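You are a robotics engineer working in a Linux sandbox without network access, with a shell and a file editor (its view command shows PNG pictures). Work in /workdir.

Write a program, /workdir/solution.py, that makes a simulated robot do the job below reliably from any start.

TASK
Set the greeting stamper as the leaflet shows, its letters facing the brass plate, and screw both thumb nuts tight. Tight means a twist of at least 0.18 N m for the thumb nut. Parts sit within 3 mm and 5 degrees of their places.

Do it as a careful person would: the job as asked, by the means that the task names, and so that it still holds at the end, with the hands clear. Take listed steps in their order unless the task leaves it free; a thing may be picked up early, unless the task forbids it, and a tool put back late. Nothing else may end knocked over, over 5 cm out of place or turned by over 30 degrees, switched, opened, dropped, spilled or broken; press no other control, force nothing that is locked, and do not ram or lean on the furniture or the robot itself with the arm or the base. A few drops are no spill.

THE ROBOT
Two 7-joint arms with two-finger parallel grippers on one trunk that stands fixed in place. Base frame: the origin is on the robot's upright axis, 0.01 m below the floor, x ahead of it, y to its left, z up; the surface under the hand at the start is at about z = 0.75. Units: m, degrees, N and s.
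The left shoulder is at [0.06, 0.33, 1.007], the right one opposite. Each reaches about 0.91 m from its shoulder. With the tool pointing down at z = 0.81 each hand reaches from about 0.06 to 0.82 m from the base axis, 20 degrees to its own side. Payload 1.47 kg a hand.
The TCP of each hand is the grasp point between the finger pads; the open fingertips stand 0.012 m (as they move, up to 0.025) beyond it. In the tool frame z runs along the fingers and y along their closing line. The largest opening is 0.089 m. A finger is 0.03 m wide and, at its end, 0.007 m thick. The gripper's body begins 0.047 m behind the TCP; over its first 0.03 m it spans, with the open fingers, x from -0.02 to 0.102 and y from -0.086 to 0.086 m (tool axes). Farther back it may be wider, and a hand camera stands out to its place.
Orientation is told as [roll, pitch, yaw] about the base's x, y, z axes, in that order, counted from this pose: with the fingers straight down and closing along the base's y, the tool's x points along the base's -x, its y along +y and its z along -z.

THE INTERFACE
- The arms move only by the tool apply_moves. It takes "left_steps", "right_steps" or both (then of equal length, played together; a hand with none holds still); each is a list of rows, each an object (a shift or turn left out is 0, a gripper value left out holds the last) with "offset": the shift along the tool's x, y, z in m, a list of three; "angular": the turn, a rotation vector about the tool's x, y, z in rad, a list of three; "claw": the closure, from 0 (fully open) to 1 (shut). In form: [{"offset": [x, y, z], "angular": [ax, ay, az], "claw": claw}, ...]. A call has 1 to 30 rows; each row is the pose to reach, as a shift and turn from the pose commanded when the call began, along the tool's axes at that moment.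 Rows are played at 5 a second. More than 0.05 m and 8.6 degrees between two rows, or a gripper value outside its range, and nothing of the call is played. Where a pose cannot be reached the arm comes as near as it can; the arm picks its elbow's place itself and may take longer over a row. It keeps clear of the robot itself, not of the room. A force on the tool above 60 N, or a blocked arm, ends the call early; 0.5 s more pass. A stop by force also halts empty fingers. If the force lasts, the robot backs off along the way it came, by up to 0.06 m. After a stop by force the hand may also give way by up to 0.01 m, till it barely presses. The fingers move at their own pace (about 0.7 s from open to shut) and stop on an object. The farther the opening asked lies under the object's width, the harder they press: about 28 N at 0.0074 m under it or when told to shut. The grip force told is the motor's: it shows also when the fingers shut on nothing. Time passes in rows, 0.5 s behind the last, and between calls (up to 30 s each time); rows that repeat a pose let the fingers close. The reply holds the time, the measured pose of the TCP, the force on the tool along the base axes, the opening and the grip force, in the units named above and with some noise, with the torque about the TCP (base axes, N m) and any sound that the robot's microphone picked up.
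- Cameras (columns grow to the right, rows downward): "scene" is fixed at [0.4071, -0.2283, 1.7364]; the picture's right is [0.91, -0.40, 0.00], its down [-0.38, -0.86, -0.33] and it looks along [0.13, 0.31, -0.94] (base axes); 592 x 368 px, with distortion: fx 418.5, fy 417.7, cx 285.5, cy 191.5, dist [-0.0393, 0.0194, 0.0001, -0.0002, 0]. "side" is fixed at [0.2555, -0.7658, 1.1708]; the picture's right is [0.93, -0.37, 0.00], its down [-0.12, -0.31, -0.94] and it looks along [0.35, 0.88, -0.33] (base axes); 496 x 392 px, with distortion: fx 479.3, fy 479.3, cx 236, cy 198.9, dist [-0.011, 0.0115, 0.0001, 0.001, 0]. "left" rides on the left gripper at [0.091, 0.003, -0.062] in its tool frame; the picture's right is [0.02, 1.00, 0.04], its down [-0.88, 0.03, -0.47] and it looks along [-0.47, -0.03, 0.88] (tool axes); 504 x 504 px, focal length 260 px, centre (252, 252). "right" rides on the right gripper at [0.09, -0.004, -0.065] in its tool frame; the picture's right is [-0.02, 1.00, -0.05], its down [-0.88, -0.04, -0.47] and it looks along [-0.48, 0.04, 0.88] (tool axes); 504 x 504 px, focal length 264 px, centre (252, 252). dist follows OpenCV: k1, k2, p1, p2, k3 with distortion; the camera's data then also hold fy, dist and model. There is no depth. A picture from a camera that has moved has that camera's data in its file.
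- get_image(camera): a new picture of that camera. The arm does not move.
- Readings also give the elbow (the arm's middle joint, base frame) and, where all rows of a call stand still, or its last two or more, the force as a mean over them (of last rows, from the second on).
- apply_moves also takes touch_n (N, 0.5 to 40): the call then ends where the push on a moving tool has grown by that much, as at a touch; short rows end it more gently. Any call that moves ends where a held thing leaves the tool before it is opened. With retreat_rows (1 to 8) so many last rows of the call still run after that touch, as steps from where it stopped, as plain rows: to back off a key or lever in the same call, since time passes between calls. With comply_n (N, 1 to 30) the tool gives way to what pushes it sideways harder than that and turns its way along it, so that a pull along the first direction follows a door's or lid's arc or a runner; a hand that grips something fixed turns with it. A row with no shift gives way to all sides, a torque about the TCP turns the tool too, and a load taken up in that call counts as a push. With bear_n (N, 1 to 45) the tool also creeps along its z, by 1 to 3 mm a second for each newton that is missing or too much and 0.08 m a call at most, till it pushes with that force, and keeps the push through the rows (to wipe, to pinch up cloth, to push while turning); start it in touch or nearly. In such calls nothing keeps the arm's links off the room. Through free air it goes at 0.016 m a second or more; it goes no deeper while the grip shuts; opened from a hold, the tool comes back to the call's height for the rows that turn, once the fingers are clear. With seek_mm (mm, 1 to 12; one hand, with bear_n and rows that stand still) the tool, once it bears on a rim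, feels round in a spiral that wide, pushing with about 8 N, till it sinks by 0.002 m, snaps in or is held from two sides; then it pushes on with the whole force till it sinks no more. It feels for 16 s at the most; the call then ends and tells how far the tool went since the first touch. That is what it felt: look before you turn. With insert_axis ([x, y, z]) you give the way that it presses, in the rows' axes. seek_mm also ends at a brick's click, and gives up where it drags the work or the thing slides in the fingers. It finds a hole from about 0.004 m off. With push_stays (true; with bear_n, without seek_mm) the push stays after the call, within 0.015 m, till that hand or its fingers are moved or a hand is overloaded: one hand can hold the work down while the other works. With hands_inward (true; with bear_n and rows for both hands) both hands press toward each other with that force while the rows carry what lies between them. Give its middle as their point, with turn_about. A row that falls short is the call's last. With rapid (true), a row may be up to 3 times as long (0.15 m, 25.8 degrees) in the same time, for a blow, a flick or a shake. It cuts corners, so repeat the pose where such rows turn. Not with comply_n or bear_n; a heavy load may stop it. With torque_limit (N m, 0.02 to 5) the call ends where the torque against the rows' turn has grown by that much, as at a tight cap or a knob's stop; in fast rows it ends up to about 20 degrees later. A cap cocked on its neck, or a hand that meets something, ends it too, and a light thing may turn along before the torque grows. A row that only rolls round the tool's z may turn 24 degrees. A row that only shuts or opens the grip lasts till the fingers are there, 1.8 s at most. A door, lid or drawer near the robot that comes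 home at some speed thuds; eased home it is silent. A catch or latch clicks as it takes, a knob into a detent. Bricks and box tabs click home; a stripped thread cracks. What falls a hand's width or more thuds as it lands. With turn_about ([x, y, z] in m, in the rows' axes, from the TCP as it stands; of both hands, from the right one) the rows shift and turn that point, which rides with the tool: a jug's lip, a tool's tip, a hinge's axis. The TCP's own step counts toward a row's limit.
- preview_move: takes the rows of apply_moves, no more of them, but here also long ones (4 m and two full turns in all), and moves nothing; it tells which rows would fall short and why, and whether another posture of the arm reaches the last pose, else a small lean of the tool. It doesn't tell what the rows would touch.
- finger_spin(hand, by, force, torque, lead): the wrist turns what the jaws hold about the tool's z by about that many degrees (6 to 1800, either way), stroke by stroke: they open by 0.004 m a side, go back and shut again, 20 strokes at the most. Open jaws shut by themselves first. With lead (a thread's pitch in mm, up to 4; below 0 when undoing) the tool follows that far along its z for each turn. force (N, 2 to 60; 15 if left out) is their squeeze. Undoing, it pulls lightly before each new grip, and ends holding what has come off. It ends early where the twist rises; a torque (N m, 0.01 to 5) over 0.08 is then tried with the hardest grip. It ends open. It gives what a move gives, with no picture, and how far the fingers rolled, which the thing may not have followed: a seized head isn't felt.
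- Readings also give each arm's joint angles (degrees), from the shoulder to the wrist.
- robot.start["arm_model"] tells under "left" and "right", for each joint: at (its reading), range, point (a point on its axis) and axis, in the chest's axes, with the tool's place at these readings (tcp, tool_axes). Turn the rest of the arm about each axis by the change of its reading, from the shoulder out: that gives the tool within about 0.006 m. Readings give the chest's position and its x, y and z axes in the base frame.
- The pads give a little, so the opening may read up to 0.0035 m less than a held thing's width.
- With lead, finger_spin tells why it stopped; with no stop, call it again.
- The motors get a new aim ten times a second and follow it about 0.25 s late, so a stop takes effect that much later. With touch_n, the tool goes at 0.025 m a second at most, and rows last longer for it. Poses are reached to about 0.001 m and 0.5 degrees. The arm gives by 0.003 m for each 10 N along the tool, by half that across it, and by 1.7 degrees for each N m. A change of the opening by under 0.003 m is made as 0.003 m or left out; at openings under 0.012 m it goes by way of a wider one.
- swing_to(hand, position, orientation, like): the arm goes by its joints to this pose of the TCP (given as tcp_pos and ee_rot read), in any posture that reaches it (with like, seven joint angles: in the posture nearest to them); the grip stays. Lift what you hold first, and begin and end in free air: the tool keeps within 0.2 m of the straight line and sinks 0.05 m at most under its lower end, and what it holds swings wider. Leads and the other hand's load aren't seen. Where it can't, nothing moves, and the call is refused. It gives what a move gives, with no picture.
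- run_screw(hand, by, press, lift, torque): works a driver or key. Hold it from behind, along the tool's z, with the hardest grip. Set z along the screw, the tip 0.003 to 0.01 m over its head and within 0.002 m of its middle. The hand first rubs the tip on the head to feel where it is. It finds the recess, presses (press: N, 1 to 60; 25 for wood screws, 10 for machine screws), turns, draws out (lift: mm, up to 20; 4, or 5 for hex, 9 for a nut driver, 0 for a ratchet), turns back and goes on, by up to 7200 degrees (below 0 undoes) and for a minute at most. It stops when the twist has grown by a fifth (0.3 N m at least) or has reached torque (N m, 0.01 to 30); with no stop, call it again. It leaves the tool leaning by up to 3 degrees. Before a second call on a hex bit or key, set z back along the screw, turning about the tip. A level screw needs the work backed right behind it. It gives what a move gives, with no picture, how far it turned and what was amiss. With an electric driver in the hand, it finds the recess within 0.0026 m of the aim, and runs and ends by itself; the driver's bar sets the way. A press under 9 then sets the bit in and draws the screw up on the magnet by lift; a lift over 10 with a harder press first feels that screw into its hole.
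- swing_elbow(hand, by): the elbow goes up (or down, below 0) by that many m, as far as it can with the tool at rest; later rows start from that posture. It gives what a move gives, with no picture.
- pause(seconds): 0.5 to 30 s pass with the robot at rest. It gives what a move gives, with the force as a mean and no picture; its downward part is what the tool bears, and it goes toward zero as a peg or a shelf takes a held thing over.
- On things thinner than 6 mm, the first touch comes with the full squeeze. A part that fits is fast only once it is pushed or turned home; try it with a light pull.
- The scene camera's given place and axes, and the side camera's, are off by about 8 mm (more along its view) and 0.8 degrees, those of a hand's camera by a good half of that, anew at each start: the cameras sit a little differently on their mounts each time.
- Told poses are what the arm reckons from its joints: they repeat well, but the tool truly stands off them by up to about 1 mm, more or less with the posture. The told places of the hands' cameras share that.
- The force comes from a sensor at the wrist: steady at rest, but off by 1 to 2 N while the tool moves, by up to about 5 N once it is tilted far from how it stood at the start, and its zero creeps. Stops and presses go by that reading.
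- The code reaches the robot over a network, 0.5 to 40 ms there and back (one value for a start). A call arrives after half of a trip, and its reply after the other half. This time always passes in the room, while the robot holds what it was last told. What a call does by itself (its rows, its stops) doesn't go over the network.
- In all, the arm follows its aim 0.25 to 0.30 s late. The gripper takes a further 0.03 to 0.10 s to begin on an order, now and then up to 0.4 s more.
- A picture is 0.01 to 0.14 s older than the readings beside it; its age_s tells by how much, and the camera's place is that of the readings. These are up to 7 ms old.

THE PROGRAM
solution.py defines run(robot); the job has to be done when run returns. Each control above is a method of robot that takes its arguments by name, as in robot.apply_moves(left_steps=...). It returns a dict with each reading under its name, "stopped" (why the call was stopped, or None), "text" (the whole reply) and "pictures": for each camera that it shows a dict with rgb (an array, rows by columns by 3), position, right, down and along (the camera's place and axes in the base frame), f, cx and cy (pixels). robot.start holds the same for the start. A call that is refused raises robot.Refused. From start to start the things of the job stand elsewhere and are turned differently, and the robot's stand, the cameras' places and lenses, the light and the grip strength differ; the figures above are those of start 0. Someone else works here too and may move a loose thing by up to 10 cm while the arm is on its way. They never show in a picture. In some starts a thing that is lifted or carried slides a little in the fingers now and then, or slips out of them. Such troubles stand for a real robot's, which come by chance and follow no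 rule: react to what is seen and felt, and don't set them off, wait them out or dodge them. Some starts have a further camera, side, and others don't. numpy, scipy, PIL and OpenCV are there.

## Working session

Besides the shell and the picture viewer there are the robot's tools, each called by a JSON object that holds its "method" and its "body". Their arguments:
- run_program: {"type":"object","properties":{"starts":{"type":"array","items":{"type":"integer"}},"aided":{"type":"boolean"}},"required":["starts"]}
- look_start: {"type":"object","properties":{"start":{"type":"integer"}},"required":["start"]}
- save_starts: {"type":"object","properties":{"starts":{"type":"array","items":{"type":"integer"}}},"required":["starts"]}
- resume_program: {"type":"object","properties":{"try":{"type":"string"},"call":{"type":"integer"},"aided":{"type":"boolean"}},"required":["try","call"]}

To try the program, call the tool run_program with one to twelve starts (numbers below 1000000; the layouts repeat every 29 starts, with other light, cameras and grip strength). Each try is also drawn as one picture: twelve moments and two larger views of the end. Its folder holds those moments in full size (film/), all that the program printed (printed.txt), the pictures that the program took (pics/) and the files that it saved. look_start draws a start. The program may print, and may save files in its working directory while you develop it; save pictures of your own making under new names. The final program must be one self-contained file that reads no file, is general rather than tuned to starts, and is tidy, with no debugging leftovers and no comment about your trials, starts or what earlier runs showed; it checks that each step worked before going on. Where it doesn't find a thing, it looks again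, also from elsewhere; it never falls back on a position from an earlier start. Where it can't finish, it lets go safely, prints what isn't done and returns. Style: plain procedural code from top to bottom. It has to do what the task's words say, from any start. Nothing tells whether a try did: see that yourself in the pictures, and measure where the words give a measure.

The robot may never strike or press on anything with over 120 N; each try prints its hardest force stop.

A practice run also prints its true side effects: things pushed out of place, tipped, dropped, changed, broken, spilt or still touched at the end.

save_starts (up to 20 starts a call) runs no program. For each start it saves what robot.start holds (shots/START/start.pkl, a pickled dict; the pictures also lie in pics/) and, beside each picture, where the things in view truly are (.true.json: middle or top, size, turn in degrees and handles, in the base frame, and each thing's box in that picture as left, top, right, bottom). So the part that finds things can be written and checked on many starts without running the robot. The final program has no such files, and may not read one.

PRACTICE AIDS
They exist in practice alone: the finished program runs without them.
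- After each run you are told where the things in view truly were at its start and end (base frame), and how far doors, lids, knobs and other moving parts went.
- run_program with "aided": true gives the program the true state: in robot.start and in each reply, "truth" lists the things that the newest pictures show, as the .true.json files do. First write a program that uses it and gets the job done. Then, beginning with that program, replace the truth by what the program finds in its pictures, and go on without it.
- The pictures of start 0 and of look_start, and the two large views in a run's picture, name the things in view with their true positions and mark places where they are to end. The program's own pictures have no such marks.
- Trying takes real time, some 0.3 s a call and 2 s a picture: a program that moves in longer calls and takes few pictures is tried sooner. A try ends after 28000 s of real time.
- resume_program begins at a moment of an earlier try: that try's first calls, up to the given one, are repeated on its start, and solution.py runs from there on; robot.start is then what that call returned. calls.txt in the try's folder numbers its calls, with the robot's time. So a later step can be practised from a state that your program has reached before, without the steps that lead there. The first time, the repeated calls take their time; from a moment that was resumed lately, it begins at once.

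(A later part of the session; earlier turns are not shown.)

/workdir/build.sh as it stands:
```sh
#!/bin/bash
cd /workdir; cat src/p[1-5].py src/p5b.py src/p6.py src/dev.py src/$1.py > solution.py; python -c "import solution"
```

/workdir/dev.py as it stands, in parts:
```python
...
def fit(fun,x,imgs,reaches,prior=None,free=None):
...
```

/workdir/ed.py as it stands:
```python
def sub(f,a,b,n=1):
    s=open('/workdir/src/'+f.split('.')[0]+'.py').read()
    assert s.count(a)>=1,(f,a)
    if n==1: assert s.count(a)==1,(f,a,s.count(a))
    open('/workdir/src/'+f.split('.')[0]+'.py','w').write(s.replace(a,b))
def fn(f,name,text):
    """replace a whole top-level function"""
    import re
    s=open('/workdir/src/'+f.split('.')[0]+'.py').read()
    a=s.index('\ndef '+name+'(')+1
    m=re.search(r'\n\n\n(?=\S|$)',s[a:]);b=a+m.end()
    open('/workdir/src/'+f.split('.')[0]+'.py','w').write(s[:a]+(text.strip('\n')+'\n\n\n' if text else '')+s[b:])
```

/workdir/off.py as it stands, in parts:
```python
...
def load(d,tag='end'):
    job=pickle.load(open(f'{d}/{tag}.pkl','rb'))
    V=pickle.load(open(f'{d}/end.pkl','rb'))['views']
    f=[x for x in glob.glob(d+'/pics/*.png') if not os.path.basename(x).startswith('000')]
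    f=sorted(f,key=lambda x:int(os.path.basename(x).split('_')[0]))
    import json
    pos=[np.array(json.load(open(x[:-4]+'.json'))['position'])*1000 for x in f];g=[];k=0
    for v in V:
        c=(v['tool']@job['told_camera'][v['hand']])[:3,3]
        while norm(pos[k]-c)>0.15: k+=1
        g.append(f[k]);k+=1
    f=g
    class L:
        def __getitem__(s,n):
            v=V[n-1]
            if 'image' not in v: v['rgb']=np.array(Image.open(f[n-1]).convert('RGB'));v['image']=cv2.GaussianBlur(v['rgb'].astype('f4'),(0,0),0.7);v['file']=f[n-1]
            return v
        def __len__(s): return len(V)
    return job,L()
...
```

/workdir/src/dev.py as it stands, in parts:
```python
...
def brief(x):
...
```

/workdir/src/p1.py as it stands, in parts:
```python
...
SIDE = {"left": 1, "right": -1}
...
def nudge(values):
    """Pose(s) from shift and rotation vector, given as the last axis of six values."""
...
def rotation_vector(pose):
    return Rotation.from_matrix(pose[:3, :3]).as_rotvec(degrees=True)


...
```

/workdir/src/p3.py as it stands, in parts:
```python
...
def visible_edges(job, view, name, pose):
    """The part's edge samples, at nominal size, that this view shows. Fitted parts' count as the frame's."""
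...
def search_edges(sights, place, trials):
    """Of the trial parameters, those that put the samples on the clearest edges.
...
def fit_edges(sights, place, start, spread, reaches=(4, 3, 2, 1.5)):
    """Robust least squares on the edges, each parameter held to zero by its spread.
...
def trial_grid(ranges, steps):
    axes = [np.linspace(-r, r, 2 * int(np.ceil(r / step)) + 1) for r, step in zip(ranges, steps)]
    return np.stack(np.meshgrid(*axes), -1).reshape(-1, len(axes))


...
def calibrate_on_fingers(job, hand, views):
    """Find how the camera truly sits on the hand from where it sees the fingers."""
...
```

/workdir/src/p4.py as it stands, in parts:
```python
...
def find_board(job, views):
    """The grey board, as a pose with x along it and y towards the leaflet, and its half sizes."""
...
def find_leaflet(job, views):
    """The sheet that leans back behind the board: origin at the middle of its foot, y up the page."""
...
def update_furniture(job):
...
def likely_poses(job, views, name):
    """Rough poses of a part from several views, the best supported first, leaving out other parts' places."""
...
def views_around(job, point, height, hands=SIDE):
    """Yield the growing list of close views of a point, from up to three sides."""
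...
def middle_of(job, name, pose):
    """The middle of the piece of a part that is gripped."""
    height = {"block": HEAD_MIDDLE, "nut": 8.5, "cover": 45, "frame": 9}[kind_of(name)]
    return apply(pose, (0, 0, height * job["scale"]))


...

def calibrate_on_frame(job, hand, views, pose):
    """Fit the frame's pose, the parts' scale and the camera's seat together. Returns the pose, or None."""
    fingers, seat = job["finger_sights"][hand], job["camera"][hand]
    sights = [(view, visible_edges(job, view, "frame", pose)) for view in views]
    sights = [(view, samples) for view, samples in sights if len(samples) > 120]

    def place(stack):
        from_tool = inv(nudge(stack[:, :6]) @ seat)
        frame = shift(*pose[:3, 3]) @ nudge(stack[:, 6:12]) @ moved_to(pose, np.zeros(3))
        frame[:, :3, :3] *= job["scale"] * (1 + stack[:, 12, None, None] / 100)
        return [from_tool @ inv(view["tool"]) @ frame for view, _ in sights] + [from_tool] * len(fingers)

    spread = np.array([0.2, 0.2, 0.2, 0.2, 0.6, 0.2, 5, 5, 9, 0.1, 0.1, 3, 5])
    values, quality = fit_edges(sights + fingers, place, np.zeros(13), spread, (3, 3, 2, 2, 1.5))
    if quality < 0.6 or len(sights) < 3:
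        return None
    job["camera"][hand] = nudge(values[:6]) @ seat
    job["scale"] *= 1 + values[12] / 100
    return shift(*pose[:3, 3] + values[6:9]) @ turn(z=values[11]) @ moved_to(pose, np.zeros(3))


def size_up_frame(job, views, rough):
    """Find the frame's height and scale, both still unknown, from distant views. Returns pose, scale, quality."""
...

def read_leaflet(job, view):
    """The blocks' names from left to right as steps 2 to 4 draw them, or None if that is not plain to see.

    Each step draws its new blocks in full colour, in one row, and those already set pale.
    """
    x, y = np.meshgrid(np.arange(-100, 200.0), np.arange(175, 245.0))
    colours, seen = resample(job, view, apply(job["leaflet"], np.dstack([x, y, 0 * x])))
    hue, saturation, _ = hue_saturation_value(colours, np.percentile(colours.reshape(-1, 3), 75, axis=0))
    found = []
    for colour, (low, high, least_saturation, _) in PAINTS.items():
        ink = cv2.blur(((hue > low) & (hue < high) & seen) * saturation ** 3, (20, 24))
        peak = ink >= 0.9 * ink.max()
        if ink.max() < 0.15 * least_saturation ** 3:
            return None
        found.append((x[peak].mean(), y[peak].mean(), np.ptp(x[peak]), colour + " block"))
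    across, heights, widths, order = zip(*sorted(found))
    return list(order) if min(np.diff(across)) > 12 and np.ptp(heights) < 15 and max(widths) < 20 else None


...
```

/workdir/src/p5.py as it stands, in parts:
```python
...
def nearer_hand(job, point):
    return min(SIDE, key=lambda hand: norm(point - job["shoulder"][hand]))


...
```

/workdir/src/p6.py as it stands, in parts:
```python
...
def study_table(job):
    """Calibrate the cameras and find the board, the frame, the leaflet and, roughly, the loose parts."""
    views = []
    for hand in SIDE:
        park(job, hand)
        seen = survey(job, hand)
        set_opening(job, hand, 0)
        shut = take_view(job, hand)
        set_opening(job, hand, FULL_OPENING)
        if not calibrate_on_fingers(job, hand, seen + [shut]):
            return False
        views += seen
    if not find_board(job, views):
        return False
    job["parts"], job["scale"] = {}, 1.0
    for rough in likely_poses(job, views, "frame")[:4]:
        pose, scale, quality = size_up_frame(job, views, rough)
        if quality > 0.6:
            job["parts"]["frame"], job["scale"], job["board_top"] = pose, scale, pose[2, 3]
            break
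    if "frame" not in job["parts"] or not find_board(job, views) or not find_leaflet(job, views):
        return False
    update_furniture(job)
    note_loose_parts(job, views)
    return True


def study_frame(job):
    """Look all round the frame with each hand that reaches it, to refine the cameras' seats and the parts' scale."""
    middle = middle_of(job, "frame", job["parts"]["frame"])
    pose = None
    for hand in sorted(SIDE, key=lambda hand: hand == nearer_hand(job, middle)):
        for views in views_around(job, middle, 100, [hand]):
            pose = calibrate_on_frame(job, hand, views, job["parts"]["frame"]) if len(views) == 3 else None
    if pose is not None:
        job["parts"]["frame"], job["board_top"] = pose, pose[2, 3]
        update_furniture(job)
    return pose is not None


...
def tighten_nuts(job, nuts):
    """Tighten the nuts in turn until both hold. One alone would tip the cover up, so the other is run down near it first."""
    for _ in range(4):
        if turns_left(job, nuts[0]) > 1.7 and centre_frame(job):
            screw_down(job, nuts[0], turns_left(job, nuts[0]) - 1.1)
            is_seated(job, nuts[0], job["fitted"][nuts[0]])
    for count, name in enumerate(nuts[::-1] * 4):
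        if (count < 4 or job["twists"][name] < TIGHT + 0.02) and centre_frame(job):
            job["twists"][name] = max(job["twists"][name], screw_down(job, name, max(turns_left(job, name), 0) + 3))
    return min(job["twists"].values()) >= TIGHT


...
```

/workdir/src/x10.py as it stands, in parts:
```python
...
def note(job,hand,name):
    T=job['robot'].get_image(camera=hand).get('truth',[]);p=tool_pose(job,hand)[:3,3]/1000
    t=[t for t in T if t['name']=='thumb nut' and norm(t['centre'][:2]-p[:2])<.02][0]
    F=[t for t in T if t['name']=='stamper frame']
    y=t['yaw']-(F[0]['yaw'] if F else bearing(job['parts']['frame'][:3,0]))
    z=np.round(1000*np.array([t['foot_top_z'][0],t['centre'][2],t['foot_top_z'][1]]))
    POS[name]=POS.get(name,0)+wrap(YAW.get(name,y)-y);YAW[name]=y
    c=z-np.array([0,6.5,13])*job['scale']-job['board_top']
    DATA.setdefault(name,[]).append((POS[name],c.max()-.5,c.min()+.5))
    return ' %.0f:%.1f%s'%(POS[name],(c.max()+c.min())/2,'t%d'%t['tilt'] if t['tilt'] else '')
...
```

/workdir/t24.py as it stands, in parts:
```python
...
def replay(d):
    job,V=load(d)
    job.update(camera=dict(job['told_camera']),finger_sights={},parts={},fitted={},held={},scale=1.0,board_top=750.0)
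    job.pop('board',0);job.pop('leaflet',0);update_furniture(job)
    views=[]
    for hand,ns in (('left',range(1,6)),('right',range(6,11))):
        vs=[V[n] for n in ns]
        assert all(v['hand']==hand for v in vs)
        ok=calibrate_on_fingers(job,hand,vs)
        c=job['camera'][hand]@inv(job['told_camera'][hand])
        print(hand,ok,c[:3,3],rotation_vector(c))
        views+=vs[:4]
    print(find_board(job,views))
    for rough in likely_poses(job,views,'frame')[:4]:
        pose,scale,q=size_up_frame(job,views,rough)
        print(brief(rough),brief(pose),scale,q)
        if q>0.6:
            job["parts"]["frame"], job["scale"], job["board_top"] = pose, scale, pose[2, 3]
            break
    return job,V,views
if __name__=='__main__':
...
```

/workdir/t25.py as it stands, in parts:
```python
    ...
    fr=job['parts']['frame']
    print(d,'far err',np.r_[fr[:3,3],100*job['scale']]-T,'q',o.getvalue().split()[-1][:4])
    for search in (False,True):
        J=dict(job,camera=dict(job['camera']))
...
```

```bash
cd /workdir && python - <<'E'
s=open('t24.py').read()
s=s.replace("""    for rough in likely_poses(job,views,'frame')[:4]:
        pose,scale,q=size_up_frame(job,views,rough)
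        print(brief(rough),brief(pose),scale,q)
        if q>0.6:
            job["parts"]["frame"], job["scale"], job["board_top"] = pose, scale, pose[2, 3]
            break
""","""    fits=[]
    for rough in likely_poses(job,views,'frame')[:4]:
        fits.append(size_up_frame(job,views,rough))
    pose,scale,q=max(fits,key=lambda f:f[2])
    print('/'.join('%.2f'%f[2] for f in fits))
    job["parts"]["frame"], job["scale"], job["board_top"] = pose, scale, pose[2, 3]
""")
open('t24.py','w').write(s)
s=open('t25.py').read().replace(".split()[-1][:4]",".split()[-1]").replace("(False,True)","(True,)")
open('t25.py','w').write(s)
E
export OMP_NUM_THREADS=1
python t25.py 052_start6 052_start8 052_start2 052_start4 052_start5 052_start9 035_start10 035_start12 035_start15 > a.txt 2>&1 &
python t25.py 035_start16 035_start20 035_start26 029_start1 023_start22 023_start27 022_start0 022_start3 > b.txt 2>&1; wait; cat a.txt b.txt
```

```text
052_start6 far err [ 2.31 -0.01 -2.4   0.8 ] q 0.63/0.39/0.34/0.13
     right q0.84 pitch 0.15 [ 1.  -4.5  0.   0.   0. ] err [-1.92  0.24  0.2  -0.5 ] 1.2s
     left q0.91 pitch 0.19 [ 0. -3.  0.  4.  0.] err [-0.13 -0.64  0.82 -0.27] 1.2s
052_start8 far err [ 4.37  0.67 -3.63  1.01] q 0.57/0.44/0.48/0.22
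     left q0.94 pitch 0.24 [-0.5  1.5  1.5  2.   0. ]
052_start2 far err [-0.6   0.08  0.68 -0.19] q 0.87/0.66/0.41/0.23
     right q0.91 pitch -0.13 [ 0.5  1.5  0.  -2.   1.5] err [ 0.28 -0.09  0.45 -0.04] 1.1s
     left q0.91 pitch -0.01 [0. 0. 0. 0. 0.] err [-0.33  0.1   0.3  -0.29] 1.2s
052_start4 far err [ 1.28  0.02 -0.22  0.17] q 0.86/0.62/0.62/0.18
     right q0.91 pitch -0.03 [ 0.  -1.5  0.   0.   0. ] err [ 0.38 -0.45  0.06 -0.31] 1.1s
     left q0.91 pitch -0.00 [-0.5 -1.5  0.   2.   0. ] err [ 0.39 -0.38  0.17 -0.1 ] 1.1s
052_start5 far err [-0.44  0.63 -0.98 -0.07] q 0.90/0.61/0.61/0.09
     right q0.87 pitch -0.18 [-0.5  0.  -1.5  2.  -1.5] err [-0.21 -0.26 -0.35 -0.47] 1.1s
     left q0.92 pitch 0.07 [-0.5  0.   0.   2.   0. ] err [-0.49  0.29 -0.62  0.04] 1.1s
052_start9 far err [ 0.84 -1.59  0.87  0.06] q 0.90/0.68/0.66/0.18
     right q0.94 pitch -0.11 [ 1.5  0.   1.5 -4.   1.5] err [ 0.16 -0.91  1.56 -0.69] 1.2s
     left q0.90 pitch -0.17 [ 0.5  0.   0.  -2.   1.5] err [ 1.05 -1.23  1.18 -0.25] 1.2s
035_start10 far err [ 1.7  -0.72 -0.82  0.33] q 0.78/0.60/0.59/0.11
     left q0.91 pitch -0.06 [ 1.5 -1.5  0.  -4.   1.5] err [-0.52 -0.08 -0.06 -0.4 ] 1.2s
     right q0.91 pitch 0.17 [-0.5 -1.5  0.   4.  -1.5] err [-0.02 -0.69  0.79 -0.65] 1.1s
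035_start12 far err [ 0.25 -0.    0.05  0.21] q 0.86/0.62/0.52/0.26
     right q0.89 pitch -0.22 [ 1.   0.   0.  -2.   1.5] err [-0.3  -0.31  1.39 -0.35] 1.2s
     left q0.93 pitch -0.21 [0. 0. 0. 2. 0.] err [-0.04 -0.28  2.02 -0.59] 1.2s
035_start15 far err [ 0.58  0.13 -0.9   0.36] q 0.90/0.67/0.23/0.23
     left q0.93 pitch -0.13 [0.5 0.  0.  0.  0. ] err [ 0.73  0.6   0.48 -0.06] 1.0s
     right q0.92 pitch 0.08 [0. 0. 0. 0. 0.] err [-0.07  0.6  -0.3  -0.01] 1.1s
035_start16 far err [ 1.13  0.18 -0.67  0.42] q 0.94/0.64/0.71/0.39
     right q0.89 pitch 0.62 [ 1.  -1.5  0.  -2.   0. ] err [-0.81 -0.56 -0.52 -0.03] 1.3s
     left q0.94 pitch -0.00 [-1.  -1.5  0.   4.  -1.5] err [ 0.26 -0.13  0.56 -0.18] 1.2s
035_start20 far err [-0.39  0.3   0.46 -0.17] q 0.85/0.59/0.60/0.40
     right q0.92 pitch 0.04 [0. 0. 0. 0. 0.] err [ 0.1   0.11  0.71 -0.19] 1.2s
     left q0.86 pitch -0.22 [-1.   0.   0.   2.  -1.5] err [ 0.17  0.13  0.32 -0.18] 1.2s
035_start26 far err [-0.58  0.23  0.28  0.21] q 0.79/0.58/0.62/0.41
     right q0.91 pitch -0.28 [ 0.5  1.5  1.5 -2.   1.5] err [ 0.35  0.95  1.1  -0.02] 1.2s
     left q0.87 pitch -0.45 [-1.5  1.5  0.   4.  -1.5] err [1.4  0.7  1.09 0.11] 1.2s
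029_start1 far err [ 0.14 -0.32 -0.73  0.55] q 0.88/0.60/0.36/0.22
     right q0.91 pitch 0.04 [0.5 0.  0.  0.  0. ] err [-0.27 -0.02  0.4   0.08] 1.2s
     left q0.89 pitch -0.15 [0.5 0.  0.  0.  0. ] err [ 0.07  0.16  0.74 -0.  ] 1.1s
023_start22 far err [-0.63  0.87 -1.03 -0.26] q 0.75/0.51/0.38/0.26
     right q0.93 pitch 0.08 [ 1.   1.5  0.  -2.   1.5] err [ 0.37  0.24 -0.52 -0.03] 1.1s
     left q0.87 pitch -0.02 [0. 0. 0. 0. 0.] err [-0.62  0.82 -0.79 -0.44] 1.3s
023_start27 far err [ 0.36  0.54 -1.46  0.24] q 0.88/0.72/0.20/0.24
     right q0.92 pitch -0.18 [0.5 0.  0.  0.  0. ] err [-0.17 -0.22  0.22 -0.08] 1.2s
     left q0.92 pitch -0.11 [-1.   0.   0.   4.  -1.5] err [ 0.25  0.56 -0.19 -0.49] 1.3s
022_start0 far err [ 1.73  0.58 -0.85  0.73] q 0.78/0.58/0.35/0.29
     right q0.92 pitch -0.27 [-1.  -3.  -1.5  4.  -1.5] err [-0.59 -0.16  0.72 -0.22] 1.1s
     left q0.93 pitch 0.32 [-0.5 -1.5 -1.5  4.  -1.5] err [-0.1  -0.14  0.45 -0.11] 1.1s
022_start3 far err [1.22 0.3  0.74 0.23] q 0.72/0.60/0.55/0.17
     right q0.94 pitch -0.11 [ 0.  -1.5  0.   0.   0. ] err [0.1  0.4  0.24 0.2 ] 1.2s
     left q0.90 pitch 0.04 [-0.5 -1.5  0.   2.  -1.5] err [ 0.35 -0.02  1.37 -0.31] 1.2s
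```

```bash
cd /workdir && cat ed.py && python - <<'E'
from ed import *
import re
s=open('src/p4.py').read()
a=s.index('def calibrate_on_frame');b=s.index('def read_leaflet')
s=s[:a]+'''def calibrate_on_frame(job, views, pose, ranges, steps):
    """Fit the frame's pose, the parts' scale and the cameras' seats together. Returns the quality and the findings.

    The parameters are six for the frame and one for its size in percent, all sought within `ranges`,
    and six for each camera.
    """
    sights = [(view, visible_edges(job, view, "frame", pose)) for view in views]
    sights = [(view, samples) for view, samples in sights if len(samples) > 120]
    if len(sights) < 2:
        return 0.0, {}
    fingers = [sight for hand in sorted({view["hand"] for view, _ in sights}) for sight in job["finger_sights"][hand]]

    def seats(stack):
        return {hand: nudge(stack[..., at:at + 6]) @ job["camera"][hand] for hand, at in zip(SIDE, (7, 13))}

    def place(stack):
        frame, from_tool = pose @ nudge(stack[:, :6]), {hand: inv(seat) for hand, seat in seats(stack).items()}
        frame[:, :3, :3] *= job["scale"] * (1 + stack[:, 6, None, None] / 100)
        return ([from_tool[view["hand"]] @ inv(view["tool"]) @ frame for view, _ in sights]
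                + [from_tool[view["hand"]] for view, _ in fingers])

    trials = np.pad(trial_grid(ranges, steps), ((0, 0), (0, 12)))
    values = search_edges([(view, samples[::3]) for view, samples in sights], place, trials)
    spread = np.array([20, 20, 20, 0, 0, 5, 10] + [0.2, 0.2, 0.2, 0.2, 0.6, 0.2] * 2)
    values, quality = fit_edges(sights + fingers, place, values, spread, (4, 4, 3, 3, 2, 2, 1.5))
    pose = pose @ nudge(values[:6])
    return quality, {"parts": dict(job["parts"], frame=pose), "board_top": pose[2, 3],
                     "scale": job["scale"] * (1 + values[6] / 100), "camera": seats(values)}


'''+s[b:]
open('src/p4.py','w').write(s)
sub('p6','''    for rough in likely_poses(job, views, "frame")[:4]:
        pose, scale, quality = size_up_frame(job, views, rough)
        if quality > 0.6:
            job["parts"]["frame"], job["scale"], job["board_top"] = pose, scale, pose[2, 3]
            break
    if "frame" not in job["parts"] or not find_board(job, views) or not find_leaflet(job, views):
        return False
''','''    fits = [calibrate_on_frame(job, views, rough, (15, 12, 21, 0, 0, 4, 8), (3, 3, 3, 1, 1, 2, 4))
            for rough in likely_poses(job, views, "frame")[:4]]
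    quality, findings = max(fits, key=lambda fit: fit[0], default=(0.0, {}))
    if quality < 0.55:
        return False
    job.update(findings)
    if not find_board(job, views) or not find_leaflet(job, views):
        return False
''')
fn('p6','study_frame','''def study_frame(job):
    """Look all round the frame with each hand that reaches it, to refine the cameras' seats and the parts' scale."""
    middle, quality = middle_of(job, "frame", job["parts"]["frame"]), 0.0
    for hand in sorted(SIDE, key=lambda hand: hand == nearer_hand(job, middle)):
        for views in views_around(job, middle, 100, [hand]):
            if len(views) == 3:
                quality, findings = calibrate_on_frame(job, views, job["parts"]["frame"],
                                                       (30, 7.5, 8, 0, 0, 1, 3), (1.5, 1.5, 2, 1, 1, 1, 1.5))
                job.update(findings if quality > 0.7 else {})
    return quality > 0.7
''')
E
cat > t25.py <<'E'
from off import *
import json,time
def truth(n):
    T=json.load(open(glob.glob(f'shots/{n}/pics/*scene*.true.json')[0]))['things']
    t=[x for x in T if x['name']=='stamper frame'][0]
    return np.r_[np.array(t['centre'][:2])*1000,t['foot_top_z'][0]*1000,t['size'][0]*1000/188*100]
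for d in sys.argv[1:]:
    T=truth(int(d.split('start')[1]))
    job,V=load('runs/'+d)
    job.update(camera=dict(job['told_camera']),finger_sights={},parts={},fitted={},held={},scale=1.0,board_top=750.0)
    job.pop('board',0);job.pop('leaflet',0);update_furniture(job)
    views=[]
    for hand,ns in (('left',range(1,6)),('right',range(6,11))):
        vs=[V[n] for n in ns];calibrate_on_fingers(job,hand,vs);views+=vs[:4]
    c0=dict(job['camera'])
    def rep(): return 'err %s pitch %s'%(np.r_[job['parts']['frame'][:3,3],100*job['scale']]-T,' '.join('%.2f'%rotation_vector(job['camera'][h]@inv(c0[h]))[1] for h in SIDE))
    find_board(job,views);t=time.time()
    fits = [calibrate_on_frame(job, views, rough, (15, 12, 21, 0, 0, 4, 8), (3, 3, 3, 1, 1, 2, 4)) for rough in likely_poses(job, views, "frame")[:4]]
    job.update(max(fits,key=lambda f:f[0])[1])
    print(d,'/'.join('%.2f'%f[0] for f in fits),rep(),'%.0fs'%(time.time()-t))
    for k in (21,24) if d=='052_start8' else (11,14):
        vs=[V[k+i] for i in range(3)];t=time.time()
        q,f=calibrate_on_frame(job, vs, job["parts"]["frame"],(30, 7.5, 8, 0, 0, 1, 3), (1.5, 1.5, 2, 1, 1, 1, 1.5))
        job.update(f);print('      ',vs[0]['hand'][0],'%.2f'%q,rep(),'%.0fs'%(time.time()-t))
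E
export OMP_NUM_THREADS=1
python t25.py 052_start6 052_start8 052_start2 052_start4 052_start5 052_start9 035_start10 035_start12 035_start15 > a.txt 2>&1 &
python t25.py 035_start16 035_start20 035_start26 029_start1 023_start22 023_start27 022_start0 022_start3 > b.txt 2>&1; wait; cat a.txt b.txt
```

```text
def sub(f,a,b,n=1):
    s=open('/workdir/src/'+f.split('.')[0]+'.py').read()
    assert s.count(a)>=1,(f,a)
    if n==1: assert s.count(a)==1,(f,a,s.count(a))
    open('/workdir/src/'+f.split('.')[0]+'.py','w').write(s.replace(a,b))
def fn(f,name,text):
    """replace a whole top-level function"""
    import re
    s=open('/workdir/src/'+f.split('.')[0]+'.py').read()
    a=s.index('\ndef '+name+'(')+1
    m=re.search(r'\n\n\n(?=\S|$)',s[a:]);b=a+m.end()
    open('/workdir/src/'+f.split('.')[0]+'.py','w').write(s[:a]+(text.strip('\n')+'\n\n\n' if text else '')+s[b:])
052_start6 0.90/0.70/0.46/0.29 err [-0.65  0.03  0.12 -0.07] pitch 0.47 -0.16 17s
       r 0.85 err [-1.92  0.26  0.12 -0.47] pitch 0.47 0.17 3s
       l 0.92 err [-0.12 -0.64  0.53 -0.17] pitch 0.29 0.17 3s
052_start8 0.93/0.54/0.91/0.35 err [ 1.39  1.31 -0.2   0.22] pitch 0.54 -0.02 17s
       r 0.90 err [ 0.37  0.31 -0.57 -0.05] pitch 0.54 0.19 3s
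       l 0.94 err [ 1.55  1.29  1.59 -0.64] pitch 0.24 0.19 3s
052_start2 0.90/0.74/0.54/0.37 err [-0.16 -0.08  0.44 -0.06] pitch -0.07 -0.07 17s
       r 0.91 err [ 0.27 -0.08  0.47 -0.03] pitch -0.07 -0.14 3s
       l 0.91 err [-0.33  0.09  0.2  -0.25] pitch 0.02 -0.14 3s
052_start4 0.94/0.73/0.73/0.35 err [ 0.77 -0.33 -0.17  0.16] pitch 0.16 -0.16 17s
       r 0.91 err [ 0.38 -0.45  0.1  -0.34] pitch 0.16 -0.04 3s
       l 0.90 err [ 0.4  -0.37  0.22 -0.14] pitch -0.01 -0.04 3s
052_start5 0.92/0.68/0.68/0.24 err [ 0.07  0.56 -0.99 -0.03] pitch -0.08 -0.14 19s
       r 0.87 err [-0.19 -0.27 -0.35 -0.49] pitch -0.08 -0.20 3s
       l 0.92 err [-0.48  0.28 -0.63  0.03] pitch 0.08 -0.20 3s
052_start9 0.93/0.93/0.72/0.38 err [ 1.61 -0.82  0.03  0.29] pitch -0.14 -0.13 17s
       r 0.95 err [ 0.15 -0.9   1.6  -0.69] pitch -0.14 -0.12 3s
       l 0.90 err [ 1.04 -1.21  1.34 -0.28] pitch -0.22 -0.12 3s
035_start10 0.92/0.73/0.71/0.28 err [ 0.19 -0.46 -0.72  0.11] pitch -0.16 0.31 18s
       l 0.91 err [-0.51 -0.08 -0.05 -0.37] pitch -0.06 0.31 3s
       r 0.90 err [-0.03 -0.69  0.95 -0.74] pitch -0.06 0.12 3s
035_start12 0.91/0.70/0.60/0.39 err [ 0.93 -0.18 -0.1   0.27] pitch -0.07 -0.27 18s
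       r 0.89 err [-0.3  -0.32  1.44 -0.37] pitch -0.07 -0.23 3s
       l 0.93 err [-0.03 -0.27  2.08 -0.62] pitch -0.23 -0.23 3s
035_start15 0.93/0.73/0.40/0.40 err [ 0.41  0.43 -0.69  0.32] pitch 0.15 0.03 18s
       l 0.93 err [ 0.73  0.6   0.46 -0.05] pitch -0.12 0.03 3s
       r 0.92 err [-0.06  0.59 -0.32  0.01] pitch -0.12 0.09 3s
035_start16 0.95/0.71/0.78/0.49 err [ 0.94  0.28 -0.87  0.44] pitch 0.03 0.19 15s
       r 0.89 err [-0.8  -0.57 -0.56  0.  ] pitch 0.03 0.63 3s
       l 0.94 err [ 0.26 -0.14  0.55 -0.17] pitch 0.00 0.63 3s
035_start20 0.89/0.69/0.68/0.53 err [ 0.86  0.4  -0.53  0.1 ] pitch -0.26 -0.08 17s
       r 0.91 err [ 0.1   0.11  0.7  -0.18] pitch -0.26 0.04 3s
       l 0.86 err [ 0.17  0.13  0.38 -0.2 ] pitch -0.24 0.04 3s
035_start26 0.89/0.68/0.71/0.60 err [ 2.03  1.06 -0.25  0.52] pitch -0.63 -0.29 19s
       r 0.90 err [ 0.35  0.95  1.1  -0.02] pitch -0.63 -0.28 3s
       l 0.86 err [ 1.39  0.69  1.29 -0.  ] pitch -0.52 -0.28 3s
029_start1 0.90/0.67/0.53/0.34 err [ 0.71  0.07 -0.53  0.6 ] pitch -0.22 -0.09 19s
       r 0.91 err [-0.27 -0.02  0.41  0.08] pitch -0.22 0.04 3s
       l 0.90 err [ 0.07  0.17  0.82 -0.04] pitch -0.17 0.04 3s
023_start22 0.91/0.89/0.56/0.40 err [ 0.07  0.13 -1.26 -0.06] pitch -0.08 0.06 17s
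       r 0.93 err [ 0.36  0.24 -0.52 -0.04] pitch -0.08 0.08 3s
       l 0.88 err [-0.6   0.84 -0.63 -0.54] pitch -0.07 0.08 3s
023_start27 0.91/0.81/0.36/0.44 err [ 0.47  0.21 -0.53  0.17] pitch -0.09 -0.14 17s
       r 0.92 err [-0.17 -0.22  0.26 -0.11] pitch -0.09 -0.19 3s
       l 0.93 err [ 0.25  0.56 -0.08 -0.47] pitch -0.15 -0.19 3s
022_start0 0.91/0.71/0.46/0.43 err [ 0.5  -0.27 -0.53  0.5 ] pitch 0.29 -0.29 18s
       r 0.93 err [-0.6  -0.16  0.74 -0.24] pitch 0.29 -0.28 3s
       l 0.93 err [-0.12 -0.14  0.38 -0.07] pitch 0.34 -0.28 3s
022_start3 0.89/0.70/0.72/0.35 err [1.02 0.06 0.69 0.24] pitch 0.06 -0.38 16s
       r 0.94 err [0.09 0.38 0.29 0.15] pitch 0.06 -0.13 3s
       l 0.90 err [ 0.34 -0.02  1.37 -0.3 ] pitch 0.04 -0.13 3s
```

```bash
cd /workdir && python - <<'E'
from ed import *
sub('p6','''                job.update(findings if quality > 0.7 else {})
    return quality > 0.7''','''                job.update(findings if quality > 0.7 else {})
    update_furniture(job)
    return quality > 0.7''')
sub('p6','if quality < 0.55:','if quality < 0.6:')
sub('p6','''    """Tighten the nuts in turn until both hold. One alone would tip the cover up, so the other is run down near it first."""''',
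'''    """Tighten the nuts in turn until both hold. One alone would tip the cover up, so the other goes down first."""''')
E
./build.sh x2 && python -c "import solution"
```

```text
(no output)
```

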